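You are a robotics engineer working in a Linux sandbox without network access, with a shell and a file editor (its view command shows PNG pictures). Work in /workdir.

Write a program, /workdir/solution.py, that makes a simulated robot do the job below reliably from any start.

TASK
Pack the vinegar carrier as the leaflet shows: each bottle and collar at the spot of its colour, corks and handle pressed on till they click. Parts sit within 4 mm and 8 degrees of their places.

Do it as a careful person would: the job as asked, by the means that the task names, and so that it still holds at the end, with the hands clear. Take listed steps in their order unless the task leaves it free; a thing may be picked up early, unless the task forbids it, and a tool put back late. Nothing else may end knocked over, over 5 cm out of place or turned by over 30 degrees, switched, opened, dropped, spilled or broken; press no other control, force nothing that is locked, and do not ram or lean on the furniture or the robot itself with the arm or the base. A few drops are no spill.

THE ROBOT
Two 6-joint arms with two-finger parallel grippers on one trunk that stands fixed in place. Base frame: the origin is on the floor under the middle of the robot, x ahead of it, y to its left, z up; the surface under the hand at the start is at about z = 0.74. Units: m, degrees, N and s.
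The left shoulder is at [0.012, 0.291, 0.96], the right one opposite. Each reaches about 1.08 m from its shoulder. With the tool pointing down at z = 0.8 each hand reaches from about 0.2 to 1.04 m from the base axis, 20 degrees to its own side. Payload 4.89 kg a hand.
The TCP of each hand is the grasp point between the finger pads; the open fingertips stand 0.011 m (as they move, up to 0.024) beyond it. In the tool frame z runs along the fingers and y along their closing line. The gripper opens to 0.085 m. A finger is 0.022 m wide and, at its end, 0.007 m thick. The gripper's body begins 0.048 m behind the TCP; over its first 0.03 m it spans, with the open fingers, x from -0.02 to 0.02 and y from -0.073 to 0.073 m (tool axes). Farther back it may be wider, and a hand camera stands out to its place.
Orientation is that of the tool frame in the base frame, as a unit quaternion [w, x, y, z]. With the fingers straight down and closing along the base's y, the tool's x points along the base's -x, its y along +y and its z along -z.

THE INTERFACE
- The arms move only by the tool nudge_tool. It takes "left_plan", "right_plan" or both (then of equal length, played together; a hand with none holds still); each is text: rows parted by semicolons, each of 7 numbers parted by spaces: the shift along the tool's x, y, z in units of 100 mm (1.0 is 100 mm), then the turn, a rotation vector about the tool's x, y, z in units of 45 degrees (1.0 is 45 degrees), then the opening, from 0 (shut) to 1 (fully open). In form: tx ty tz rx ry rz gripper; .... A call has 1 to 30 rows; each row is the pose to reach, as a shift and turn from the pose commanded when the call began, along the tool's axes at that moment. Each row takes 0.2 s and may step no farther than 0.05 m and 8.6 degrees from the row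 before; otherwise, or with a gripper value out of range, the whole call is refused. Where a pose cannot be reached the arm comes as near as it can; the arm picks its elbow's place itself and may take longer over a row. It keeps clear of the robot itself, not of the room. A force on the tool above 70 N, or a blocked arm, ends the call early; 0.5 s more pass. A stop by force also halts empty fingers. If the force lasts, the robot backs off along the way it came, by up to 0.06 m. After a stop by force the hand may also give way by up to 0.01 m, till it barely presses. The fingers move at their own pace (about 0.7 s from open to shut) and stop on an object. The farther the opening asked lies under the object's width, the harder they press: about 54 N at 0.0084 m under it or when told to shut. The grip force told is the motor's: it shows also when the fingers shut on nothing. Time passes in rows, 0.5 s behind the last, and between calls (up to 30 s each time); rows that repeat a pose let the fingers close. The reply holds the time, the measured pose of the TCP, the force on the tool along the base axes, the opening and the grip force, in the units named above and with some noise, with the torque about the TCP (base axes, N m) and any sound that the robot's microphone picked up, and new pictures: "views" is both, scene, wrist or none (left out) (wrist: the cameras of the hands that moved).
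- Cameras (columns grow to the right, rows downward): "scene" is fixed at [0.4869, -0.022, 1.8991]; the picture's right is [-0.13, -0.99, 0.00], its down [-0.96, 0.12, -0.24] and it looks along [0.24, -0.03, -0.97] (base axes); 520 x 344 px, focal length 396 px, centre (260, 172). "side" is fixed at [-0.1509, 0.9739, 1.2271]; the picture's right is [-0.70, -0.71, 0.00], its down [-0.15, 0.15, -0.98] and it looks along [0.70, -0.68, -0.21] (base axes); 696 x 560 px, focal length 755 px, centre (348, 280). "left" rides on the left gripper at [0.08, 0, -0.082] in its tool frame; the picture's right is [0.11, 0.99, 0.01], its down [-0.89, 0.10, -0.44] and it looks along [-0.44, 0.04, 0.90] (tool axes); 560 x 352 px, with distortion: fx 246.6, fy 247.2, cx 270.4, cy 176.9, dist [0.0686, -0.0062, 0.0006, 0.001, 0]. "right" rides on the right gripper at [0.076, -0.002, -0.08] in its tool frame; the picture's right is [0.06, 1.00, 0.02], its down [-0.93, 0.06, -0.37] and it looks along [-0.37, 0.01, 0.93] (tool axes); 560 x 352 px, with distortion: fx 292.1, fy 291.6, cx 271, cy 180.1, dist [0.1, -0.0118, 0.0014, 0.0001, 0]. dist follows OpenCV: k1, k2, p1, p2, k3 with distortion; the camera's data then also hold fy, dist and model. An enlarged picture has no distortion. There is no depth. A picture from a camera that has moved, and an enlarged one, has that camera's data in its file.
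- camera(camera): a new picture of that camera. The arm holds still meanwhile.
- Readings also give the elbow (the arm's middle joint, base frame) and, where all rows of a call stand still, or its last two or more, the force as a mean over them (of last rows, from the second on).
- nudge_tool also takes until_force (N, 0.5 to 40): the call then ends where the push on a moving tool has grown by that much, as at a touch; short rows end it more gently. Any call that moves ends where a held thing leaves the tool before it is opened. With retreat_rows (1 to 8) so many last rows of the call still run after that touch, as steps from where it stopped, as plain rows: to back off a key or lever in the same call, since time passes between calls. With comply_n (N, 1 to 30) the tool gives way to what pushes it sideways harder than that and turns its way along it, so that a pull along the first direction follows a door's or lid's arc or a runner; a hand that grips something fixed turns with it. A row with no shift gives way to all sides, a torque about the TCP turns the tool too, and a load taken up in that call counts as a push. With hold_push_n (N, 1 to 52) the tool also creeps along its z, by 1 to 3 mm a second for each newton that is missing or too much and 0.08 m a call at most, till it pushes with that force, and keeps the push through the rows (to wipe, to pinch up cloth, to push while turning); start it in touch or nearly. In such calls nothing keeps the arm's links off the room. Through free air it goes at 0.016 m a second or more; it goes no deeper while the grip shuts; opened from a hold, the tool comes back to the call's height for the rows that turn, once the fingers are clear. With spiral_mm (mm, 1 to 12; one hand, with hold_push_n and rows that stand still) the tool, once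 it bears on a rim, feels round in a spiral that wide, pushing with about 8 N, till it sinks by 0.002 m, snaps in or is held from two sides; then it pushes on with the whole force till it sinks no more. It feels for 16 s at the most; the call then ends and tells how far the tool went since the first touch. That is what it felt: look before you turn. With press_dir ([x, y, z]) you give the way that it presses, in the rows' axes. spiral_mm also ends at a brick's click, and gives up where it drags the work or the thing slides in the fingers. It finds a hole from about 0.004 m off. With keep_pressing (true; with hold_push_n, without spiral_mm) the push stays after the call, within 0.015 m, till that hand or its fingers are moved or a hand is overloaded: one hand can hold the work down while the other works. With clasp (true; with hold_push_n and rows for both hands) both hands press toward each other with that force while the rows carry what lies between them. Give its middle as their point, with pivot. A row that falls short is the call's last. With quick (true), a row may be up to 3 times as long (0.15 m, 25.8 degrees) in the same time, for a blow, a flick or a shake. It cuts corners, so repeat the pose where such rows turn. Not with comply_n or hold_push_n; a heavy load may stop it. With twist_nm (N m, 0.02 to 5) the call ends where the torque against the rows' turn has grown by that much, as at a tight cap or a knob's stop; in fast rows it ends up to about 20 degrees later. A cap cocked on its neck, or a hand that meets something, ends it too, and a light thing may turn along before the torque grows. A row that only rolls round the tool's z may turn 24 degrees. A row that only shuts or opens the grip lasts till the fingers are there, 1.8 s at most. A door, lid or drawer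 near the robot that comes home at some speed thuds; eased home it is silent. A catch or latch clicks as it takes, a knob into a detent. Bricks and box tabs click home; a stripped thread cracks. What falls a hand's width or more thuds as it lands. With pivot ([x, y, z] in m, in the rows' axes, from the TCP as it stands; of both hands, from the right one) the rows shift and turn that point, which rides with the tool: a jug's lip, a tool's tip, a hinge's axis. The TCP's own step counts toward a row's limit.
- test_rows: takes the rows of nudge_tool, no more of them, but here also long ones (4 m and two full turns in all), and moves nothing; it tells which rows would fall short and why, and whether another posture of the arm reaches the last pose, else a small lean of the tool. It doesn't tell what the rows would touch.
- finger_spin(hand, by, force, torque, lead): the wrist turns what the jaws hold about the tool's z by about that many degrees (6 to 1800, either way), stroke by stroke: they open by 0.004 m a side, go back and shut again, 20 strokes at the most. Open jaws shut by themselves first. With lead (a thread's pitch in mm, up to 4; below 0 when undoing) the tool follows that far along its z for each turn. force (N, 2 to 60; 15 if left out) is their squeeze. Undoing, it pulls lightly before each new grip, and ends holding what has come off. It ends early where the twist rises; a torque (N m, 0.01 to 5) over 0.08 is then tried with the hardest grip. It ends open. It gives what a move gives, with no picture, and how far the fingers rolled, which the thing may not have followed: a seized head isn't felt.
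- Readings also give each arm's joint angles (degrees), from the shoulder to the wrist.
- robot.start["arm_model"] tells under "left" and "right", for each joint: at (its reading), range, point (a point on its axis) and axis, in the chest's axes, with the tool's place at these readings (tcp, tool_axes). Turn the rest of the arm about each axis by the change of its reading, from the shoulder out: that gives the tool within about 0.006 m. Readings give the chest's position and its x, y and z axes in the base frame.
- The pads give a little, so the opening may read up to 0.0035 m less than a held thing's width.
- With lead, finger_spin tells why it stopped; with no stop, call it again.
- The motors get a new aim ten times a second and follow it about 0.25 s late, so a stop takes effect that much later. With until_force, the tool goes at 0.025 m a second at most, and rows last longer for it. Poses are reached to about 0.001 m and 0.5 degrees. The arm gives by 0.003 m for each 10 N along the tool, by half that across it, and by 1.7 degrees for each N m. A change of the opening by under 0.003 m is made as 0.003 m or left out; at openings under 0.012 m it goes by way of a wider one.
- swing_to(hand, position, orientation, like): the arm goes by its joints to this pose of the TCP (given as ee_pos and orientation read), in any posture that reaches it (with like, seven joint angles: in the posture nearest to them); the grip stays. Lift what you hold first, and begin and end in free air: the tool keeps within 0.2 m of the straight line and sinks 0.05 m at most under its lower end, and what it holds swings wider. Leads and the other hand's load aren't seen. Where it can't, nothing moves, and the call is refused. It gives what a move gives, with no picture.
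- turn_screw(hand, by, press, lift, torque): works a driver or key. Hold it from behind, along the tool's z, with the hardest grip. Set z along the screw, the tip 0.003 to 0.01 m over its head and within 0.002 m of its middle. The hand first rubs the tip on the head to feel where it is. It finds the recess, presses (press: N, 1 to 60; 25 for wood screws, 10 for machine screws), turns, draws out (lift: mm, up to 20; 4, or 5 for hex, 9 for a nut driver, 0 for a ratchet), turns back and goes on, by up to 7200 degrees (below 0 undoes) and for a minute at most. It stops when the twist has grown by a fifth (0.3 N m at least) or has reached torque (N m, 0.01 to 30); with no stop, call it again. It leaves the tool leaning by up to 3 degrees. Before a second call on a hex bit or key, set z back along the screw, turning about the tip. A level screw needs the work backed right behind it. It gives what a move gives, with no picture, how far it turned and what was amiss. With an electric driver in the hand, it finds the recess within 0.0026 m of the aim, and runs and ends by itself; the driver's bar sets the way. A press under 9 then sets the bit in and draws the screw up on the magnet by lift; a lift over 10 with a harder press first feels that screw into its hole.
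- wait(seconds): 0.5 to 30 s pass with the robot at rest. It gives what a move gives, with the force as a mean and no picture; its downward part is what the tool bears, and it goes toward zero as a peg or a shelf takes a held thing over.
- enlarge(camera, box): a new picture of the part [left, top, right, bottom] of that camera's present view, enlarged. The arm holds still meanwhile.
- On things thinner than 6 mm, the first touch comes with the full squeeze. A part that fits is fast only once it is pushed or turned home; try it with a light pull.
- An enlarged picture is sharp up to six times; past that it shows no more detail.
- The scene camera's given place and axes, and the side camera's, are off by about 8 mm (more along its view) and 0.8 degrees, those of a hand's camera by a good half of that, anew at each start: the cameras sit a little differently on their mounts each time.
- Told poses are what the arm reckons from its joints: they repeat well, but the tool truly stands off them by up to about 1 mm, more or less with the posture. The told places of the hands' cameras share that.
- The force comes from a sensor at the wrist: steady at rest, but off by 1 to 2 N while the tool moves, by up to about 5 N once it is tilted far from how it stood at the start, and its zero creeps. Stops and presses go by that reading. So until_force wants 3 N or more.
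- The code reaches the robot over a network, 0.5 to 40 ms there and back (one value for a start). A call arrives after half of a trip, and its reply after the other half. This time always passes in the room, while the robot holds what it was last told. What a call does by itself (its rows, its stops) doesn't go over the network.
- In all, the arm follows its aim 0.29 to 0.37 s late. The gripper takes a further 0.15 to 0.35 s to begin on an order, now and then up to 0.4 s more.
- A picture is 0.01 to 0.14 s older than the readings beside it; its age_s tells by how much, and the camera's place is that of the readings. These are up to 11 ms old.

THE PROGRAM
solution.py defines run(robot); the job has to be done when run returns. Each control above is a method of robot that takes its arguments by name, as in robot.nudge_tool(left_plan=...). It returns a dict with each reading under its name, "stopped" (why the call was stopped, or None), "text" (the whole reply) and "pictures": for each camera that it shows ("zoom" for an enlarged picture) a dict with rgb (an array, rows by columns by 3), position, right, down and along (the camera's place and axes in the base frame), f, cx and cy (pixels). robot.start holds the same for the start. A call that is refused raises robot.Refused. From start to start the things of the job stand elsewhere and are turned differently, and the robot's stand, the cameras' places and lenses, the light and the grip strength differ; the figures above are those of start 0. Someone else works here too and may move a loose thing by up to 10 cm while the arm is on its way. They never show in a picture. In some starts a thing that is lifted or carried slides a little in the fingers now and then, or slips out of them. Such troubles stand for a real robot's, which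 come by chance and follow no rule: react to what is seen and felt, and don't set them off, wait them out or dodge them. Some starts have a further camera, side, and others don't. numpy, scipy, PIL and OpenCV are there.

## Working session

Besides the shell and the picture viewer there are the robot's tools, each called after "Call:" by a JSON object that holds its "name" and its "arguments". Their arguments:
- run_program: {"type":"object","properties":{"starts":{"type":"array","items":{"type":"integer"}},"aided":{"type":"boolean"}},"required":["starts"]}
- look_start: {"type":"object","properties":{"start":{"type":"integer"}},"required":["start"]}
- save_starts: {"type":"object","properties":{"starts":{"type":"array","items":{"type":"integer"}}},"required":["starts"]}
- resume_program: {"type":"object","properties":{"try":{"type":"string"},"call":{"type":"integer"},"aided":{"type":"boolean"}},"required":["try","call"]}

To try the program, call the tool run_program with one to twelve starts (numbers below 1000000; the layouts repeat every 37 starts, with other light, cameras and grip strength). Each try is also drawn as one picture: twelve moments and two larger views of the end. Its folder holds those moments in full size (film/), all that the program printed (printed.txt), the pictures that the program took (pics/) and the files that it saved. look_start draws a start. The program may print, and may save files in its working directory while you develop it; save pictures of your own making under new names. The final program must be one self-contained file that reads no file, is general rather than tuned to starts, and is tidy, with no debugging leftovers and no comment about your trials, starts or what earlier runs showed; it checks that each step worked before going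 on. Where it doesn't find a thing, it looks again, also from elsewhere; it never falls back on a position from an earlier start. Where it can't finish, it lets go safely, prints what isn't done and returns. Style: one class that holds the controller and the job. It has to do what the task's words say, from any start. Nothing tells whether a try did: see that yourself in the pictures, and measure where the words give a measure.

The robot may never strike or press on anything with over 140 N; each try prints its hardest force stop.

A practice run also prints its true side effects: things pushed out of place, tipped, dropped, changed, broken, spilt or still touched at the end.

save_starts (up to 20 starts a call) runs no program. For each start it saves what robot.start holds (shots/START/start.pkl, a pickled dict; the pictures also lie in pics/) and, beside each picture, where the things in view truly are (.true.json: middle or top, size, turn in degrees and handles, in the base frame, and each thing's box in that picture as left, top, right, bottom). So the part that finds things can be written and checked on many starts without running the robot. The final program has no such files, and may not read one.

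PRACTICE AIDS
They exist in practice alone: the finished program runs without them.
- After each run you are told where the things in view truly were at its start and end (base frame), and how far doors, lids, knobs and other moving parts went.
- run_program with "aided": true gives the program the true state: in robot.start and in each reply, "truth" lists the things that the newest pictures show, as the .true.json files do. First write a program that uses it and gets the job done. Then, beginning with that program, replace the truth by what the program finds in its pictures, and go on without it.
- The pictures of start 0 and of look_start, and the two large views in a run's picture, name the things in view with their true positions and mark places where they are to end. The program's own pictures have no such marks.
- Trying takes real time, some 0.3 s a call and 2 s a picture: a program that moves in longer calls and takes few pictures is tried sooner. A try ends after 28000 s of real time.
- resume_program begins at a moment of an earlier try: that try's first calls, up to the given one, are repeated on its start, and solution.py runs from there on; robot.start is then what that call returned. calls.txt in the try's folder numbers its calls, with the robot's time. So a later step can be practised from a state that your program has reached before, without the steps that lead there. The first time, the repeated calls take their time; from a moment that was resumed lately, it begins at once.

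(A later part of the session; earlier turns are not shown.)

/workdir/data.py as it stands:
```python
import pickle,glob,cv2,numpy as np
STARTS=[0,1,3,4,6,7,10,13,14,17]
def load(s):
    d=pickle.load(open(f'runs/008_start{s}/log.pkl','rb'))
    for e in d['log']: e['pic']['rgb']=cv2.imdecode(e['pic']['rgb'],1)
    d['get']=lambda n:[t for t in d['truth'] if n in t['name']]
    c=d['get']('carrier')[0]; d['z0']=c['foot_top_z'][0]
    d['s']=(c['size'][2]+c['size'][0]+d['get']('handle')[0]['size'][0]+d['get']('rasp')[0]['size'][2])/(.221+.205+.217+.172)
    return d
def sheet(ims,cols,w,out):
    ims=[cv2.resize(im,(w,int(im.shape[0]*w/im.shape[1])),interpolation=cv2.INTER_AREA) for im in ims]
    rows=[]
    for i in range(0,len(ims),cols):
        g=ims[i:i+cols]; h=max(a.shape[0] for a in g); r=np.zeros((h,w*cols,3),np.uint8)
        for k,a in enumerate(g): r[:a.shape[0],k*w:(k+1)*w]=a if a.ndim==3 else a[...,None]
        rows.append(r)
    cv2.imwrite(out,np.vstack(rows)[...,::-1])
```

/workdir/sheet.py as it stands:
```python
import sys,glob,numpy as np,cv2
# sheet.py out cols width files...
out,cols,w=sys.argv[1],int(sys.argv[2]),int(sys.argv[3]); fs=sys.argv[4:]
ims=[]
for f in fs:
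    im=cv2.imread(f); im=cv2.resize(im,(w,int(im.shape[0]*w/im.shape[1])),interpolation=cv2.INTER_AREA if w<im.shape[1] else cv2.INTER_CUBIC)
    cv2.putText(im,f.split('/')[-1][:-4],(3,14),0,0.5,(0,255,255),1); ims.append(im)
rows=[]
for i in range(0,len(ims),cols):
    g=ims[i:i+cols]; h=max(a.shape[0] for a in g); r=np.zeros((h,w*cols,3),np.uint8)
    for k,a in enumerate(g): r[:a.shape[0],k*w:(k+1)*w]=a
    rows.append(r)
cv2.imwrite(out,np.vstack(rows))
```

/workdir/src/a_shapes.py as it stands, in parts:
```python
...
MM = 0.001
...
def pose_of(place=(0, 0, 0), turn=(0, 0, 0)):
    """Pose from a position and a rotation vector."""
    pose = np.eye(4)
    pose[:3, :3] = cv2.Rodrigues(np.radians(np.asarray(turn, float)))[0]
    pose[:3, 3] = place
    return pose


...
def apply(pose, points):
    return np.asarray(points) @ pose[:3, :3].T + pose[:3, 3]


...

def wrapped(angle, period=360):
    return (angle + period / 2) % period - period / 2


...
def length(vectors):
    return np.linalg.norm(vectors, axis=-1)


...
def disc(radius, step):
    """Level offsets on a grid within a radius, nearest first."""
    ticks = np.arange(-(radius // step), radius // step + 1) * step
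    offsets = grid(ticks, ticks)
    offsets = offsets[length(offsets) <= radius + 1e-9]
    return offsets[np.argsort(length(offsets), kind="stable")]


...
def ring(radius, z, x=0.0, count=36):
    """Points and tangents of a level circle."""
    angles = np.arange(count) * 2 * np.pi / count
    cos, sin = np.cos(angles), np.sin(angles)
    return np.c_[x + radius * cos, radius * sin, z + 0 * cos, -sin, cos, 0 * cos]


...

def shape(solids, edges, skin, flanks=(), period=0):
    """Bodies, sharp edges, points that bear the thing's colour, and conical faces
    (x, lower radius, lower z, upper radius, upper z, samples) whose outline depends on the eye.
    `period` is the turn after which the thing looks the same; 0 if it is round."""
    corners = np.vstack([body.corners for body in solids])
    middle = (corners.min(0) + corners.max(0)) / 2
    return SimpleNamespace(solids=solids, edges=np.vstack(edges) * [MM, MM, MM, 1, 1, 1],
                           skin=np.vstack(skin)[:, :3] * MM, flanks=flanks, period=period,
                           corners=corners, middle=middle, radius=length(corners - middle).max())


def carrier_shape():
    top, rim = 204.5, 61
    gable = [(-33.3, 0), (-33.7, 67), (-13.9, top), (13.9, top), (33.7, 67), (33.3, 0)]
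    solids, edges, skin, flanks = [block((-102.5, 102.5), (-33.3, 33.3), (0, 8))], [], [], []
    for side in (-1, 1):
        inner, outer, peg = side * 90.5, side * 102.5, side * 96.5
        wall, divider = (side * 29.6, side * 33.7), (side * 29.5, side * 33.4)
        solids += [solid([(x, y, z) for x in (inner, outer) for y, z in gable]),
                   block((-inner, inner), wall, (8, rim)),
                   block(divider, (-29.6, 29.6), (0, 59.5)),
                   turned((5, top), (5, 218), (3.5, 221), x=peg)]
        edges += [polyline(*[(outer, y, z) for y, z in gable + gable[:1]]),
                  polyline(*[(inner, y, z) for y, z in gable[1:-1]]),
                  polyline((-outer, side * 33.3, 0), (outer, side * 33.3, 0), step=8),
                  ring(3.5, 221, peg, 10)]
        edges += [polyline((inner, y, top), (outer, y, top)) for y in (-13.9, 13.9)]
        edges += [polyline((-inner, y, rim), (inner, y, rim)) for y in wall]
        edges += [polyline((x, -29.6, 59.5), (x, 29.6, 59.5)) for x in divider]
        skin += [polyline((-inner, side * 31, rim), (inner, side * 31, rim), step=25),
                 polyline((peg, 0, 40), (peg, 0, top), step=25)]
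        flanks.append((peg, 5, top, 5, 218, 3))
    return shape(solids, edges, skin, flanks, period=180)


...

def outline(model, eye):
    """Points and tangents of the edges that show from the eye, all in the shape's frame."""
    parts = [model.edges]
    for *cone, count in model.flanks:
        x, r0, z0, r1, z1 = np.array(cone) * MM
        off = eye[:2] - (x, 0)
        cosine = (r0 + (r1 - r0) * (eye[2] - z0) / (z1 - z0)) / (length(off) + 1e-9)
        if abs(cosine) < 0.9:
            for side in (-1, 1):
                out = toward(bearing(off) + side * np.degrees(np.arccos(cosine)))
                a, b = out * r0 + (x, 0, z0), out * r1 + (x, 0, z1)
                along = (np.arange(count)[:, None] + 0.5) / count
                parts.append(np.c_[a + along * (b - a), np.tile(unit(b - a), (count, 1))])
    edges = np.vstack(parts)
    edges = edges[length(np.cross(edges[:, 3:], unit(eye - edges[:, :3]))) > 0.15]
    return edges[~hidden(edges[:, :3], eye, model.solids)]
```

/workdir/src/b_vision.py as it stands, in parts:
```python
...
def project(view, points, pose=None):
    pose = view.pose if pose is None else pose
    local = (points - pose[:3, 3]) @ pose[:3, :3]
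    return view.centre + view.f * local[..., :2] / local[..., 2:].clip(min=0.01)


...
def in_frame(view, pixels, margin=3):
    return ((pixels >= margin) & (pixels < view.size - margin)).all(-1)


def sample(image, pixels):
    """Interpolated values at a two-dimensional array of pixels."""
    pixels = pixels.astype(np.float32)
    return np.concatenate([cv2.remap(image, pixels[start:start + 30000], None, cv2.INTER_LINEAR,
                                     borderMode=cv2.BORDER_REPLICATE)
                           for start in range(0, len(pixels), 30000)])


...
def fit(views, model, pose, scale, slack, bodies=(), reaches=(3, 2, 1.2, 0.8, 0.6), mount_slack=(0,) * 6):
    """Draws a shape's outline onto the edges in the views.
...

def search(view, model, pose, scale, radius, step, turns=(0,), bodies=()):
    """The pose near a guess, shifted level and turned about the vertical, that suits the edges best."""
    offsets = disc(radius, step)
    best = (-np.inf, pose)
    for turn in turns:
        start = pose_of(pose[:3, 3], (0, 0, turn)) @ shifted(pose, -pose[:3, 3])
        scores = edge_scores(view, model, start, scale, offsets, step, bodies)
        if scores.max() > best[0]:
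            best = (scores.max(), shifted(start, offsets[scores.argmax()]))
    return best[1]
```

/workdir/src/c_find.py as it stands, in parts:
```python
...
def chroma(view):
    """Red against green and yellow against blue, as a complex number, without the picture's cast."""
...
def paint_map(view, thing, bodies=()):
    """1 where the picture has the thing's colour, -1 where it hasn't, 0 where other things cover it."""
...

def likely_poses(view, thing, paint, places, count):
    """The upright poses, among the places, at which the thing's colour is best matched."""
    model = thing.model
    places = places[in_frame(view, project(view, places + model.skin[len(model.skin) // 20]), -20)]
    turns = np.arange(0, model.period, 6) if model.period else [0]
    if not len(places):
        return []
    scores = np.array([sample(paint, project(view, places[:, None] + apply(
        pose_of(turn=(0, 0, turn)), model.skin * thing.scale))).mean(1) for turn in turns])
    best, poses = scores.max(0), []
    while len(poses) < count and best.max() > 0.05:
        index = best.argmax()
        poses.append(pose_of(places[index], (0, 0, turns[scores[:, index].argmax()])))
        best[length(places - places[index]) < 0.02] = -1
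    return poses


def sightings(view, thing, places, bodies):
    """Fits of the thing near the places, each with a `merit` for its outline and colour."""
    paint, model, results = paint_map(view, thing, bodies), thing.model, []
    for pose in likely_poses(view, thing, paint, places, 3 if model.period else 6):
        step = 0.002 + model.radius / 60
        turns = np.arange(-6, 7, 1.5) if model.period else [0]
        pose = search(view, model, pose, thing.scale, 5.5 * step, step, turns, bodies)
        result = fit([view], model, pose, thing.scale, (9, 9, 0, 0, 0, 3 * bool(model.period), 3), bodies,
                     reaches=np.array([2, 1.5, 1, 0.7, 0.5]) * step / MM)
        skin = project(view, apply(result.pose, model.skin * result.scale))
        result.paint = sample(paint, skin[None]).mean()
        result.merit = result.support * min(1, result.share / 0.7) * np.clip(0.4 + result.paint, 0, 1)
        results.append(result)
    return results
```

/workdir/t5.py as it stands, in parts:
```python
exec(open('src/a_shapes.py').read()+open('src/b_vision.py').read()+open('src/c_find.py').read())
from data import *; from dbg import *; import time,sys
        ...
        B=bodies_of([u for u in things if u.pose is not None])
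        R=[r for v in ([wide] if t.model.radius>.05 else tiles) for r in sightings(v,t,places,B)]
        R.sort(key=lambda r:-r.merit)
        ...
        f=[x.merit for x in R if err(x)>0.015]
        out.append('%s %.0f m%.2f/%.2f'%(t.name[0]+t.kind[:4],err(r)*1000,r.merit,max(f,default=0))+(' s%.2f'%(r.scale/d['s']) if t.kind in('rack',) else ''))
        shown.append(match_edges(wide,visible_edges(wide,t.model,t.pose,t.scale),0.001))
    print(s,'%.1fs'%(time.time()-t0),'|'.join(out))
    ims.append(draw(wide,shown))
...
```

View /workdir/v/a.png

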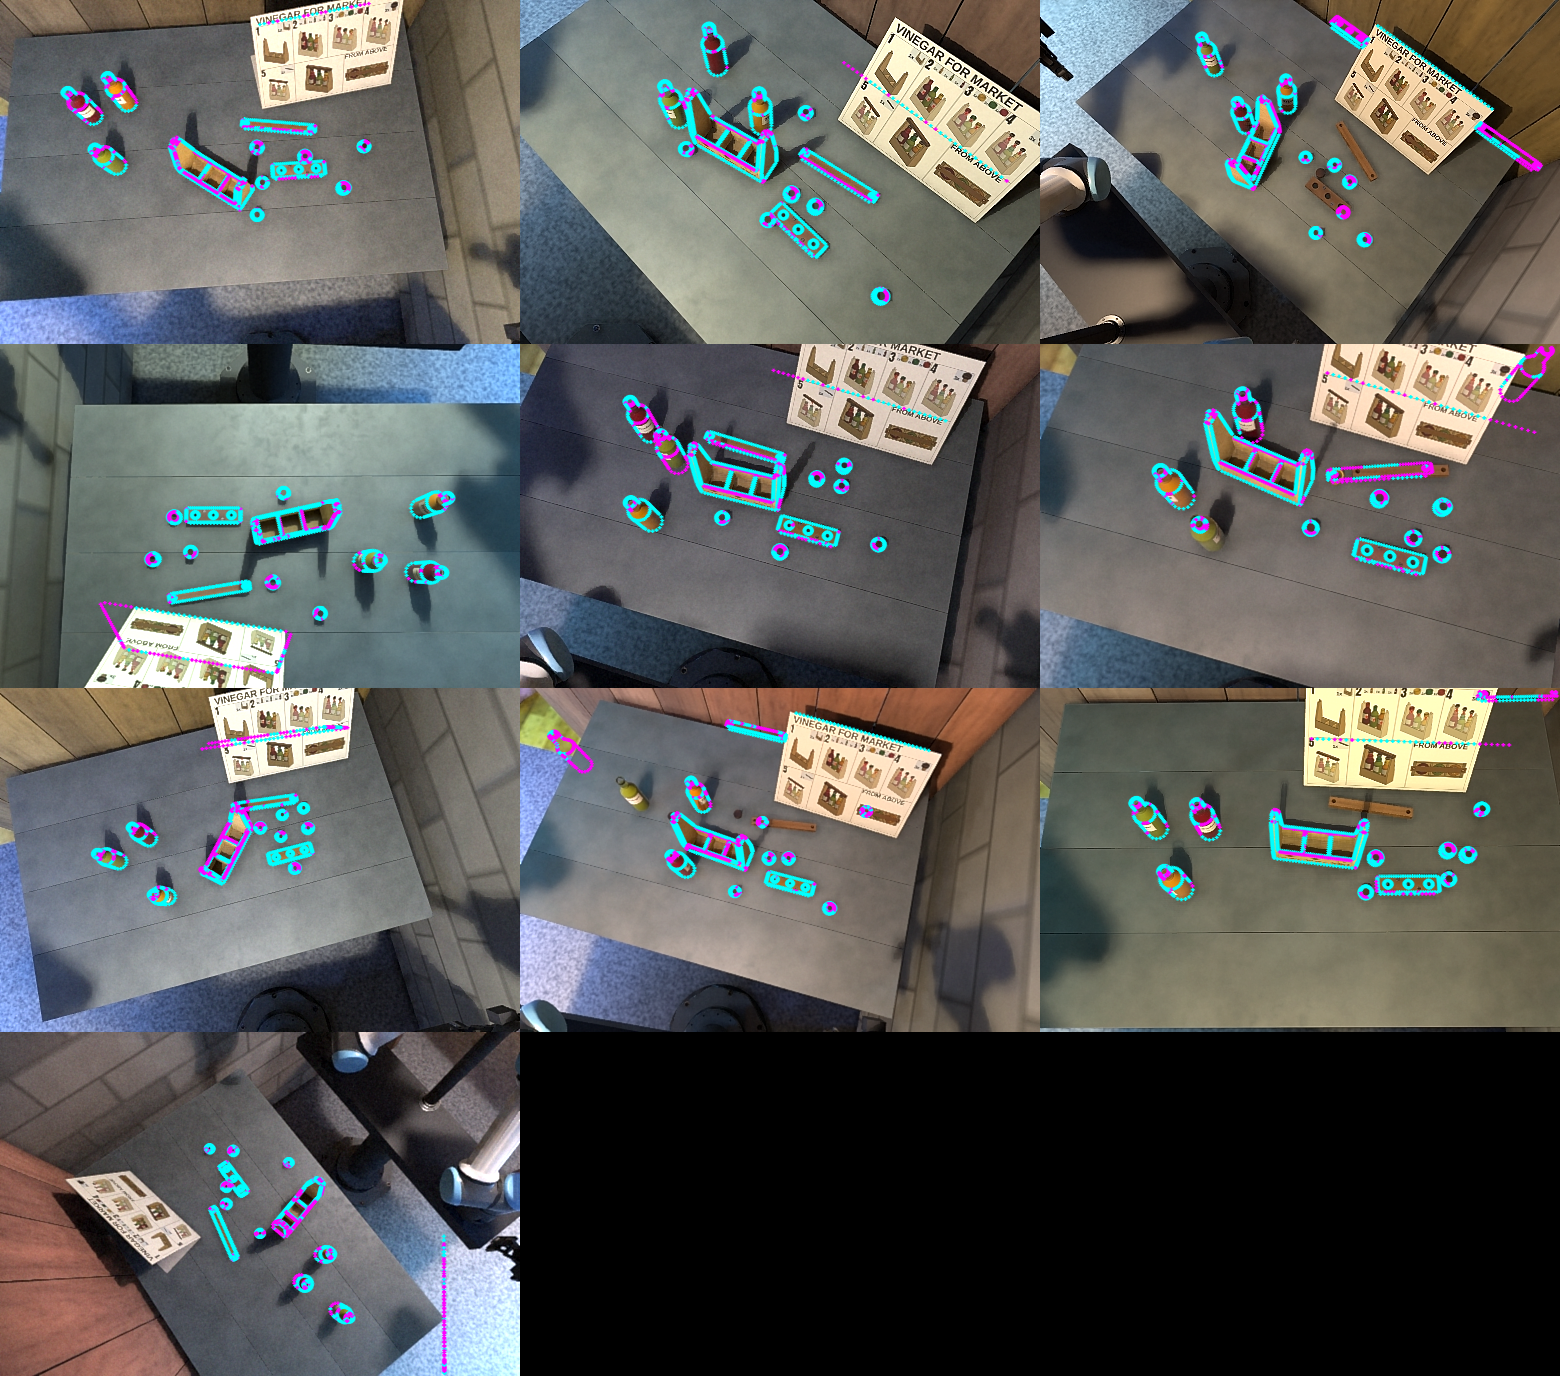

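```bash
cd /workdir && python3 - <<'E'
s=open('src/a_shapes.py').read()
a=s.index('def shape('); b=s.index('def carrier_shape')
s=s[:a]+'''def shape(solids, edges, skin, flanks=(), turns=(0,)):
    """Bodies, sharp edges, points that bear the thing's colour, and conical faces
    (x, lower radius, lower z, upper radius, upper z, samples) whose outline depends on the eye.
    `turns` are the ways in which the thing may stand."""
    corners = np.vstack([body.corners for body in solids])
    middle, half = (corners.min(0) + corners.max(0)) / 2, np.ptp(corners, axis=0) / 2
    square = ring(1.3, 0, count=16)[:, :3].clip(-1, 1)
    return SimpleNamespace(solids=solids, edges=np.vstack(edges) * [MM, MM, MM, 1, 1, 1], flanks=flanks,
                           skin=np.vstack(skin)[:, :3] * MM, around=middle * (1, 1, 0) + square * (half + 0.015),
                           turns=turns, round=len(turns) == 1, corners=corners, middle=middle, half=half,
                           radius=length(corners - middle).max())


'''+s[b:]
s=s.replace('period=180','turns=range(0, 180, 6)').replace('period=360','turns=range(-140, -39, 4)')
s=s.replace('''def outline(model, eye):''','''def gap_to(points, bodies):
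    """About how far each point lies from the nearest body."""
    gaps = [(points @ body.planes[:, :3].T + body.planes[:, 3]).max(-1) for body in bodies]
    return np.min([np.ones(points.shape[:-1]), *gaps], 0)


def outline(model, eye):''')
open('src/a_shapes.py','w').write(s)
s=open('src/c_find.py').read()
a=s.index('def likely_poses')
s=s[:a]+'''def likely_poses(view, thing, paint, places, count):
    """The upright poses, among the places, at which the thing's colour stands out best."""
    model = thing.model
    places = places[in_frame(view, project(view, places + model.skin[0] * (0, 0, 1)))]
    if not len(places):
        return []

    def painted(points, turn):
        offsets = apply(pose_of(turn=(0, 0, turn)), points * thing.scale)
        return sample(paint, project(view, places[:, None] + offsets)).mean(1)

    scores = np.array([painted(model.skin, turn) - 0.5 * painted(model.around, turn) for turn in model.turns])
    best, poses = scores.max(0), []
    while len(poses) < count and best.max() > 0:
        index = best.argmax()
        poses.append(pose_of(places[index], (0, 0, model.turns[scores[:, index].argmax()])))
        best[length(places - places[index]) < 0.022] = -1
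    return poses


def paint_share(view, thing, paint, pose):
    """How much of the thing's visible skin has its colour."""
    skin = apply(pose, thing.model.skin * thing.scale)
    values = sample(paint, project(view, skin)[None])[0]
    return float(values.clip(min=0).sum() / (np.abs(values).sum() + 1))


def sightings(view, thing, middle, radius, bodies):
    """Fits of the thing, standing level with `middle` and within the radius of it; the likeliest first."""
    model, results = thing.model, []
    places = middle + disc(radius, 0.004 + model.radius / 20)
    places = places[gap_to(places + (0, 0, 0.012), bodies) > 0.009]
    paint = paint_map(view, thing, [body for body in bodies if body.corners[:, 2].max() > middle[2] + 0.04])
    step = 0.002 + model.radius / 60
    for pose in likely_poses(view, thing, paint, places, 10 if model.round else 5):
        pose = search(view, model, pose, thing.scale, 5.5 * step, step, 6, bodies)
        result = fit([view], model, pose, thing.scale, (9, 9, 0, 0, 0, 3 * (not model.round), 3), bodies,
                     reaches=np.array([2, 1.5, 1, 0.7, 0.5]) * step / MM)
        result.paint = paint_share(view, thing, paint, result.pose)
        result.merit = result.support * min(1, result.share / 0.6) * min(1, 0.2 + 1.5 * result.paint)
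        results.append(result)
    return sorted(results, key=lambda result: -result.merit)
'''
open('src/c_find.py','w').write(s)
s=open('src/b_vision.py').read()
s=s.replace('''radius, step, turns=(0,), bodies=()):
    """The pose near a guess, shifted level and turned about the vertical, that suits the edges best."""''','''radius, step, swing, bodies=()):
    """The pose near a guess, shifted level and turned by up to `swing`, that suits the edges best."""''')
s=s.replace('''    for turn in turns:
        start''','''    for turn in [0] if model.round else np.linspace(-swing, swing, 9):
        start''')
open('src/b_vision.py','w').write(s)
s=open('t5.py').read()
s=s.replace("R=[r for v in ([wide] if t.model.radius>.05 else tiles) for r in sightings(v,t,places,B)]","R=sightings(wide,t,np.array([.8,0,.74]),.65,B)")
s=s.replace("'%s %.0f m%.2f/%.2f'%(t.name[0]+t.kind[:4],err(r)*1000,r.merit,","'%s %.0f p%.1f m%.2f/%.2f'%(t.name[0]+t.kind[:3],err(r)*1000,r.paint,r.merit,").replace("+(' s%.2f'%(r.scale/d['s']) if t.kind in('rack',) else '')","")
s=s.replace("'|'.join(out))","'|'.join(out).replace('0.','.'))")
open('t5.py','w').write(s)
E
python3 t5.py
```

```text
Traceback (most recent call last):
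  File "/workdir/t5.py", line 15, in <module>
    R=sightings(wide,t,np.array([.8,0,.74]),.65,B)
  File "<string>", line 530, in sightings
  File "<string>", line 489, in paint_map
  File "<string>", line 64, in wrapped
NameError: name 'period' is not defined
```

View /workdir/v/a.png

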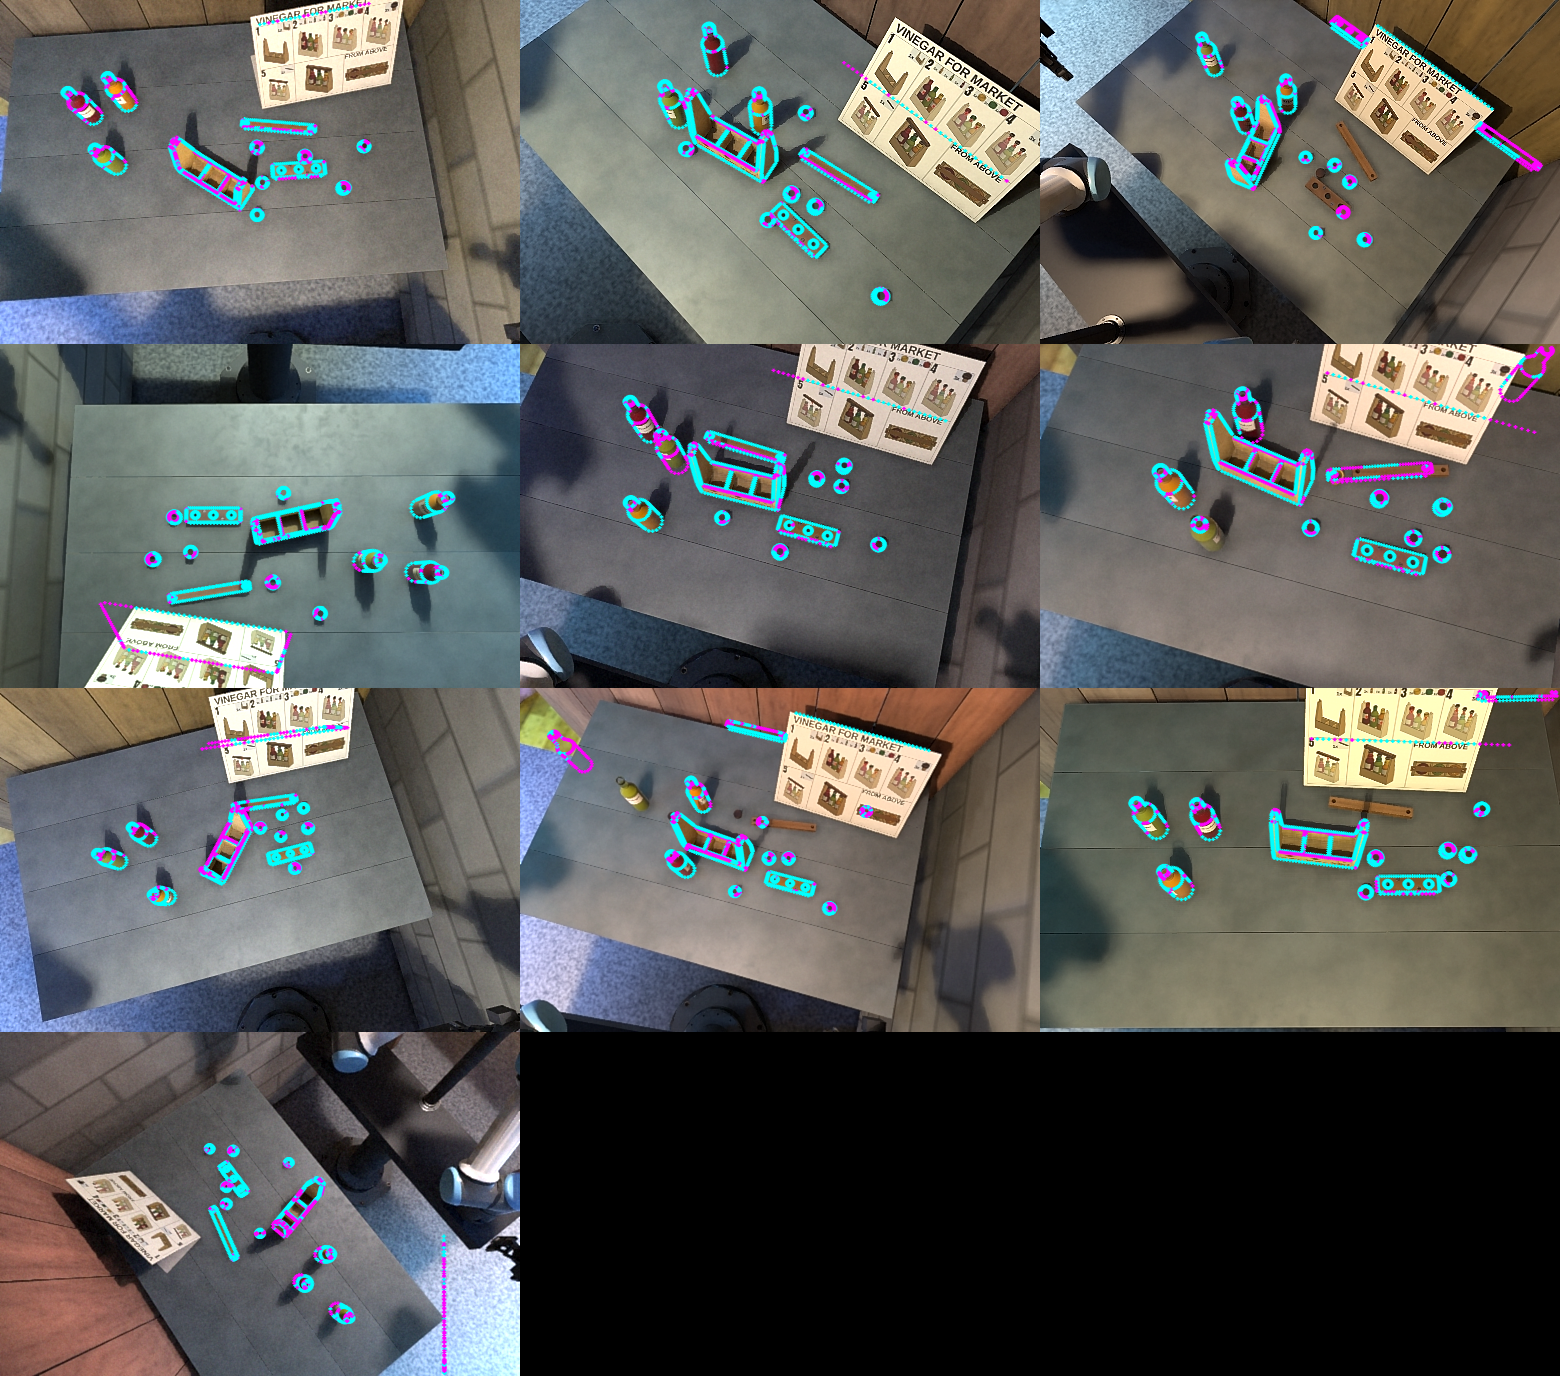

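```bash
cd /workdir && sed -i 's/def wrapped(angle, turns=range(-140, -39, 4))/def wrapped(angle, period=360)/' src/a_shapes.py && python3 t5.py
```

```text
0 4.9s llea 0 p.8 m.98/.00|ccar 0 p1.0 m.63/.34|rbot 3 p.5 m.58/.23|gbot 3 p.6 m.64/.42|ybot 4 p.7 m.51/.43|hhan 3 p1.0 m.81/.45|rrac 0 p.9 m.91/.48|rcol 4 p.9 m.67/.09|gcol 10 p.5 m.60/.09|ycol 3 p.9 m.70/.30|ccor 2 p.9 m.93/.31|ccor 3 p.9 m.92/.31|ccor 2 p.9 m.76/.31
1 4.4s llea 0 p.6 m1.00/.72|ccar 0 p1.0 m.75/.34|rbot 7 p.6 m.81/.21|gbot 4 p.4 m.67/.36|ybot 2 p.6 m.73/.33|hhan 5 p1.0 m.71/.41|rrac 0 p.9 m.91/.30|rcol 5 p.9 m.79/.08|gcol 11 p.9 m.66/.08|ycol 5 p.9 m.80/.08|ccor 3 p.8 m.82/.34|ccor 4 p.9 m.79/.34|ccor 5 p.9 m.78/.34
3 4.9s llea 0 p.6 m1.00/.60|ccar 0 p.9 m.65/.24|rbot 1 p.7 m.73/.27|gbot 5 p.4 m.62/.18|ybot 3 p.5 m.71/.18|hhan 3 p1.0 m.79/.42|rrac 0 p.9 m.91/.47|rcol 5 p.6 m.69/.09|gcol 4 p.7 m.73/.09|ycol 5 p.9 m.80/.39|ccor 2 p.9 m.93/.38|ccor 2 p.9 m.87/.38|ccor 1 p.9 m.70/.38
4 4.1s llea 0 p.7 m.80/.54|ccar 0 p1.0 m.78/.41|rbot 5 p.6 m.75/.30|gbot 2 p.5 m.72/.28|ybot 5 p.5 m.72/.05|hhan 5 p1.0 m.99/.57|rrac 0 p.9 m.98/.61|rcol 5 p.9 m.65/.00|gcol 3 p.7 m.68/.00|ycol 6 p.9 m.75/.04|ccor 3 p.9 m.90/.13|ccor 3 p.8 m.89/.13|ccor 4 p.9 m.88/.13
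6 4.4s llea 0 p.8 m.88/.54|ccar 0 p1.0 m.72/.00|rbot 3 p.7 m.55/.19|gbot 2 p.7 m.50/.39|ybot 3 p.7 m.76/.30|hhan 2 p1.0 m.76/.40|rrac 0 p.9 m.87/.47|rcol 6 p.9 m.70/.08|gcol 3 p.9 m.84/.08|ycol 2 p.9 m.80/.08|ccor 7 p.9 m.92/.25|ccor 1 p.9 m.82/.32|ccor 5 p.9 m.79/.32
7 4.2s llea 0 p.8 m.80/.61|ccar 0 p1.0 m.71/.29|rbot 3 p.8 m.54/.35|gbot 3 p.7 m.64/.16|ybot 3 p.6 m.71/.24|hhan 5 p1.0 m.77/.43|rrac 0 p.9 m.92/.47|rcol 3 p.9 m.66/.07|gcol 5 p.9 m.77/.07|ycol 3 p.9 m.71/.22|ccor 2 p.9 m.91/.71|ccor 6 p.9 m.85/.71|ccor 8 p.9 m.82/.71
10 4.8s llea 0 p.8 m.94/.00|ccar 0 p.9 m.65/.42|rbot 41 p.7 m.30/.30|gbot 8 p.5 m.58/.56|ybot 4 p.7 m.74/.37|hhan 7 p.9 m.75/.51|rrac 0 p.9 m.99/.52|rcol 390 p.9 m.69/.69|gcol 3 p.6 m.82/.00|ycol 5 p.7 m.80/.34|ccor 6 p.9 m.96/.88|ccor 5 p.9 m.95/.88|ccor 3 p.9 m.88/.88
13 4.9s llea 93 p.8 m.72/.72|ccar 0 p1.0 m.67/.44|rbot 1 p.8 m.67/.28|gbot 1 p.5 m.66/.26|ybot 2 p.6 m.61/.33|hhan 2 p1.0 m.68/.55|rrac 0 p.9 m.97/.51|rcol 8 p.5 m.69/.36|gcol 2 p.8 m.76/.08|ycol 9 p.8 m.73/.10|ccor 2 p.9 m.90/.39|ccor 340 p.9 m.39/.39|ccor 358 p.9 m.35/.35
14 4.2s llea 0 p.8 m1.00/.00|ccar 0 p1.0 m.73/.24|rbot 1 p.7 m.53/.25|gbot 4 p.5 m.67/.17|ybot 2 p.6 m.64/.32|hhan 2 p1.0 m.77/.33|rrac 0 p.9 m.90/.52|rcol 3 p.9 m.71/.04|gcol 2 p.9 m.75/.04|ycol 3 p.9 m.80/.04|ccor 2 p.9 m.93/.52|ccor 2 p.9 m.79/.52|ccor 4 p.9 m.76/.52
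17 4.9s llea 0 p.8 m1.00/.00|ccar 0 p.9 m.56/.34|rbot 8 p.8 m.66/.23|gbot 8 p.6 m.63/.25|ybot 3 p.9 m.62/.06|hhan 10 p1.0 m.79/.61|rrac 0 p.9 m.91/.48|rcol 21 p.6 m.60/.60|gcol 14 p.9 m.66/.63|ycol 19 p.6 m.67/.67|ccor 16 p.9 m.87/.87|ccor 7 p.9 m.74/.46|ccor 7 p.9 m.73/.46
```

View /workdir/v/a.png

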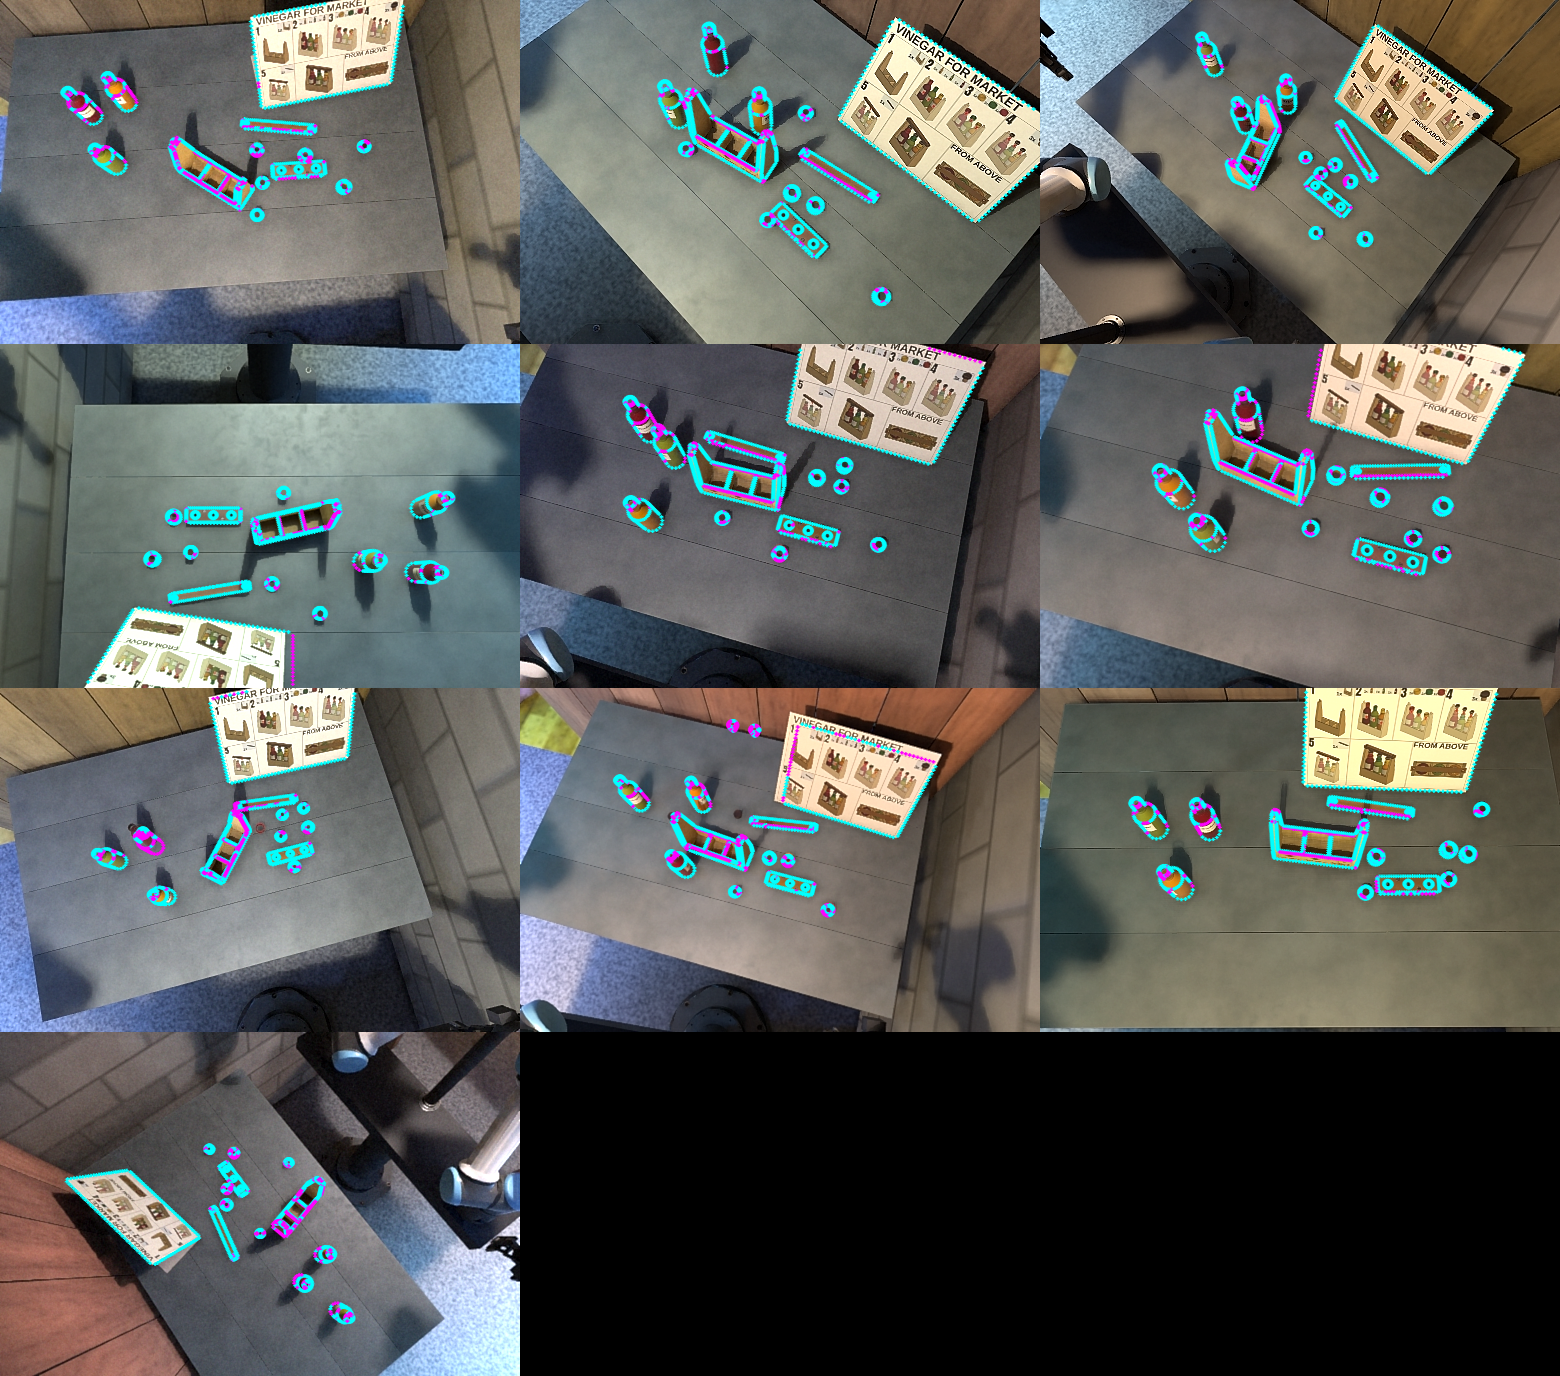

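```bash
cd /workdir && python3 - <<'E'
s=open('src/b_vision.py').read()
s=s.replace('''that suits the edges best."""
    offsets''','''that suits the edges best,
    with its score."""
    offsets''').replace("    return best[1]","    return best")
open('src/b_vision.py','w').write(s)
s=open('src/c_find.py').read()
a=s.index('    for pose in likely_poses(view')
s=s[:a]+'''    guesses = [search(view, model, pose, thing.scale, 5.5 * step, step, 6)
               for pose in likely_poses(view, thing, paint, places, 40 if model.round else 8)]
    for _, pose in sorted(guesses, key=lambda guess: -guess[0])[:6]:
        result = fit([view], model, pose, thing.scale, (9, 9, 0, 0, 0, 3 * (not model.round), 3 * (not model.round)), bodies,
                     reaches=np.array([2, 1.5, 1, 0.7, 0.5]) * step / MM)
        result.paint = paint_share(view, thing, paint, result.pose)
        result.merit = result.support * min(1, result.share / 0.6) * min(1, 0.2 + 1.5 * result.paint)
        results.append(result)
    return sorted(results, key=lambda result: -result.merit)
'''
open('src/c_find.py','w').write(s)
E
python3 t5.py; python3 -c "
from data import *
d=load(13); print([(t['name'],t['centre']) for t in d['get']('cork')+d['get']('carrier')])"
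```

```text
0 4.9s llea 0 p.8 m.98/.00|ccar 0 p1.0 m.63/.34|rbot 4 p.6 m.56/.23|gbot 4 p.6 m.63/.43|ybot 4 p.7 m.52/.25|hhan 3 p1.0 m.81/.45|rrac 0 p.9 m.91/.48|rcol 4 p.9 m.70/.00|gcol 10 p.4 m.57/.00|ycol 4 p.9 m.71/.00|ccor 2 p.9 m.93/.30|ccor 2 p.9 m.89/.31|ccor 2 p.9 m.76/.31
1 4.6s llea 0 p.6 m1.00/.72|ccar 0 p1.0 m.75/.34|rbot 7 p.6 m.81/.25|gbot 2 p.5 m.67/.43|ybot 2 p.7 m.74/.24|hhan 5 p1.0 m.71/.41|rrac 0 p.9 m.91/.46|rcol 5 p.9 m.76/.07|gcol 11 p.9 m.61/.07|ycol 5 p.9 m.76/.07|ccor 5 p.9 m.80/.24|ccor 2 p.8 m.79/.24|ccor 5 p.9 m.78/.29
3 5.2s llea 0 p.6 m1.00/.66|ccar 0 p.9 m.65/.32|rbot 1 p.7 m.74/.29|gbot 5 p.4 m.62/.17|ybot 3 p.6 m.70/.32|hhan 3 p1.0 m.79/.43|rrac 0 p.9 m.91/.47|rcol 6 p.6 m.70/.00|gcol 5 p.6 m.74/.00|ycol 7 p.8 m.76/.40|ccor 2 p.9 m.94/.40|ccor 2 p.9 m.88/.40|ccor 1 p.9 m.70/.40
4 4.4s llea 0 p.7 m.80/.54|ccar 0 p1.0 m.78/.41|rbot 5 p.6 m.76/.30|gbot 2 p.5 m.74/.23|ybot 5 p.5 m.70/.54|hhan 5 p1.0 m.99/.57|rrac 0 p.9 m.98/.61|rcol 1 p.8 m.75/.00|gcol 3 p.7 m.65/.00|ycol 8 p.9 m.68/.00|ccor 4 p.9 m.92/.70|ccor 3 p.8 m.89/.81|ccor 3 p.9 m.87/.81
6 4.7s llea 0 p.8 m.88/.49|ccar 0 p1.0 m.72/.30|rbot 3 p.7 m.56/.40|gbot 185 p.4 m.62/.62|ybot 313 p.6 m.40/.40|hhan 2 p1.0 m.76/.43|rrac 0 p.9 m.87/.47|rcol 6 p.8 m.66/.00|gcol 3 p.9 m.86/.00|ycol 1 p.9 m.75/.37|ccor 7 p.9 m.95/.27|ccor 1 p.9 m.86/.27|ccor 5 p.9 m.81/.27
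7 4.3s llea 0 p.8 m.80/.61|ccar 0 p1.0 m.71/.29|rbot 2 p.7 m.55/.29|gbot 3 p.7 m.62/.09|ybot 3 p.6 m.69/.26|hhan 5 p1.0 m.77/.43|rrac 0 p.9 m.92/.47|rcol 3 p.9 m.66/.00|gcol 6 p.9 m.69/.00|ycol 2 p.9 m.71/.00|ccor 2 p.9 m.93/.68|ccor 6 p.9 m.87/.68|ccor 8 p.9 m.84/.68
10 5.0s llea 0 p.8 m.94/.00|ccar 0 p.9 m.65/.42|rbot 8 p.7 m.60/.32|gbot 9 p.5 m.61/.55|ybot 5 p.7 m.71/.32|hhan 7 p.9 m.75/.51|rrac 0 p.9 m.99/.52|rcol 11 p.3 m.43/.00|gcol 3 p.6 m.81/.00|ycol 5 p.7 m.84/.34|ccor 7 p.9 m.97/.29|ccor 5 p.9 m.95/.29|ccor 3 p.9 m.88/.29
13 5.5s llea 93 p.8 m.72/.72|ccar 0 p1.0 m.67/.44|rbot 2 p.8 m.66/.33|gbot 1 p.5 m.70/.20|ybot 2 p.6 m.63/.31|hhan 2 p1.0 m.68/.55|rrac 0 p.9 m.97/.51|rcol 8 p.5 m.69/.06|gcol 3 p.7 m.73/.00|ycol 9 p.8 m.73/.00|ccor 3 p.9 m.92/.42|ccor 343 p.9 m.42/.42|ccor 154 p.9 m.40/.40
14 4.5s llea 0 p.8 m1.00/.00|ccar 0 p1.0 m.73/.24|rbot 2 p.8 m.54/.21|gbot 4 p.6 m.66/.53|ybot 2 p.7 m.63/.22|hhan 2 p1.0 m.77/.45|rrac 0 p.9 m.90/.53|rcol 3 p.9 m.68/.00|gcol 1 p.9 m.81/.00|ycol 3 p.9 m.76/.00|ccor 2 p.9 m.95/.75|ccor 2 p.9 m.80/.75|ccor 4 p.9 m.77/.75
17 5.3s llea 0 p.8 m1.00/.00|ccar 0 p.9 m.56/.34|rbot 8 p.8 m.66/.24|gbot 7 p.7 m.62/.24|ybot 3 p.9 m.63/.07|hhan 10 p1.0 m.79/.61|rrac 0 p.9 m.91/.48|rcol 21 p.6 m.59/.59|gcol 19 p.7 m.54/.54|ycol 19 p.6 m.66/.66|ccor 16 p.9 m.87/.87|ccor 7 p.9 m.75/.46|ccor 8 p.9 m.69/.46
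[('cork stopper', [0.826, 0.197, 0.746]), ('cork stopper', [0.87, -0.026, 0.746]), ('cork stopper', [0.604, -0.068, 0.746]), ('bottle carrier', [0.736, 0.012, 0.846])]
```

```bash
cd /workdir && cat > t6.py <<'E'
src=open('t5.py').read()
src=src.replace("        shown.append(","""        if t is things[-1] or t is things[-2]:
            for x in R[:4]: print('   ',x.pose[:2,3],'m%.2f s%.2f p%.2f'%(x.merit,x.support,x.paint), project(wide,x.pose[:3,3]))
            for x in tr:
                p=project(wide,np.r_[x['centre'][:2]+bias,.768]).round().astype(int); c=chroma(wide)[p[1]-1:p[1]+2,p[0]-1:p[0]+2].mean(); print('   true',p,np.angle(c,deg=True).round(),abs(c).round(2),wide.rgb[p[1],p[0]],wide.rgb[p[1]+12,p[0]])
        shown.append(""").replace("print(s,'%.1fs'","0 and print(s,'%.1fs'")
exec(src)
E
python3 t6.py 4 13 14
```

```text
    [0.92 0.17] m0.89 s0.89 p0.84 [318.35 268.11]
    [0.61 0.07] m0.87 s0.87 p0.93 [282.59 149.93]
    [ 0.8  -0.27] m0.81 s0.81 p0.77 [153.94 216.44]
    [ 0.69 -0.21] m0.70 s0.70 p0.85 [177.32 174.5 ]
   true [189 209] 47.0 0.36 [64 55 44] [ 92 102  99]
   true [321 270] 21.0 0.2 [49 46 44] [66 81 83]
   true [282 148] 45.0 0.23 [102  97  85] [50 57 59]
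    [0.61 0.07] m0.87 s0.87 p0.93 [282.59 149.93]
    [ 0.8  -0.27] m0.81 s0.81 p0.77 [153.94 216.44]
    [ 0.69 -0.21] m0.70 s0.70 p0.85 [177.32 174.5 ]
    [0.61 0.46] m0.00 s0.00 p0.00 [427.56 156.19]
   true [189 209] 47.0 0.36 [64 55 44] [ 92 102  99]
   true [321 270] 21.0 0.2 [49 46 44] [66 81 83]
   true [282 148] 45.0 0.23 [102  97  85] [50 57 59]
    [ 1.21 -0.13] m0.42 s0.42 p0.93 [261.    51.64]
    [ 0.96 -0.16] m0.40 s0.40 p0.87 [258.28 112.05]
    [ 1.22 -0.03] m0.39 s0.39 p0.93 [234.68  45.11]
    [ 1.01 -0.16] m0.33 s0.33 p0.90 [260.5  101.21]
   true [151 127] 44.0 0.31 [54 37 29] [93 95 96]
   true [217 125] 4.0 0.21 [45 33 34] [94 90 90]
   true [214 202] 26.0 0.24 [72 52 49] [111 103  99]
    [ 0.96 -0.16] m0.40 s0.40 p0.87 [258.28 112.05]
    [ 1.22 -0.03] m0.39 s0.39 p0.93 [234.68  45.11]
    [ 1.01 -0.16] m0.33 s0.33 p0.90 [260.5  101.21]
    [1.27 0.36] m0.32 s0.32 p0.93 [136.73  20.23]
   true [151 127] 44.0 0.31 [54 37 29] [93 95 96]
   true [217 125] 4.0 0.21 [45 33 34] [94 90 90]
   true [214 202] 26.0 0.24 [72 52 49] [111 103  99]
    [ 0.73 -0.26] m0.80 s0.80 p0.93 [405.35 193.1 ]
    [ 0.91 -0.35] m0.77 s0.77 p0.93 [438.16 124.21]
    [ 0.91 -0.35] m0.77 s0.77 p0.93 [438.15 124.21]
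    [ 0.77 -0.08] m0.75 s0.75 p0.85 [332.9  174.41]
   true [325 203] 49.0 0.41 [59 42 27] [87 84 69]
   true [408 189] 47.0 0.42 [45 31 20] [70 67 53]
   true [441 119] 51.0 0.61 [52 32 18] [59 56 44]
    [ 0.91 -0.35] m0.77 s0.77 p0.93 [438.16 124.21]
    [ 0.91 -0.35] m0.77 s0.77 p0.93 [438.15 124.21]
    [ 0.77 -0.08] m0.75 s0.75 p0.85 [332.9  174.41]
    [ 0.9  -0.17] m0.55 s0.55 p0.93 [365.03 127.83]
   true [325 203] 49.0 0.41 [59 42 27] [87 84 69]
   true [408 189] 47.0 0.42 [45 31 20] [70 67 53]
   true [441 119] 51.0 0.61 [52 32 18] [59 56 44]
```

```bash
cd /workdir && ls shots/4/pics shots/0/pics && python3 sheet.py v/a.png 3 520 $(ls shots/{0,1,2,3,4,5,6,7,8,9,10,11}/pics/*side.png 2>/dev/null | head -6); ls shots/{0,1,2,3,4,5,6,7,8,9,10,11}/pics/*side.png 2>/dev/null | head -6
```

```text
shots/0/pics:
000_left.json
000_left.png
000_left.true.json
000_right.json
000_right.png
000_right.true.json
000_scene.json
000_scene.png
000_scene.true.json
000_side.json
000_side.png
000_side.true.json

shots/4/pics:
000_left.json
000_left.png
000_left.true.json
000_right.json
000_right.png
000_right.true.json
000_scene.json
000_scene.png
000_scene.true.json
000_side.json
000_side.png
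000_side.true.json
shots/0/pics/000_side.png
shots/1/pics/000_side.png
shots/10/pics/000_side.png
shots/11/pics/000_side.png
shots/2/pics/000_side.png
shots/3/pics/000_side.png
```

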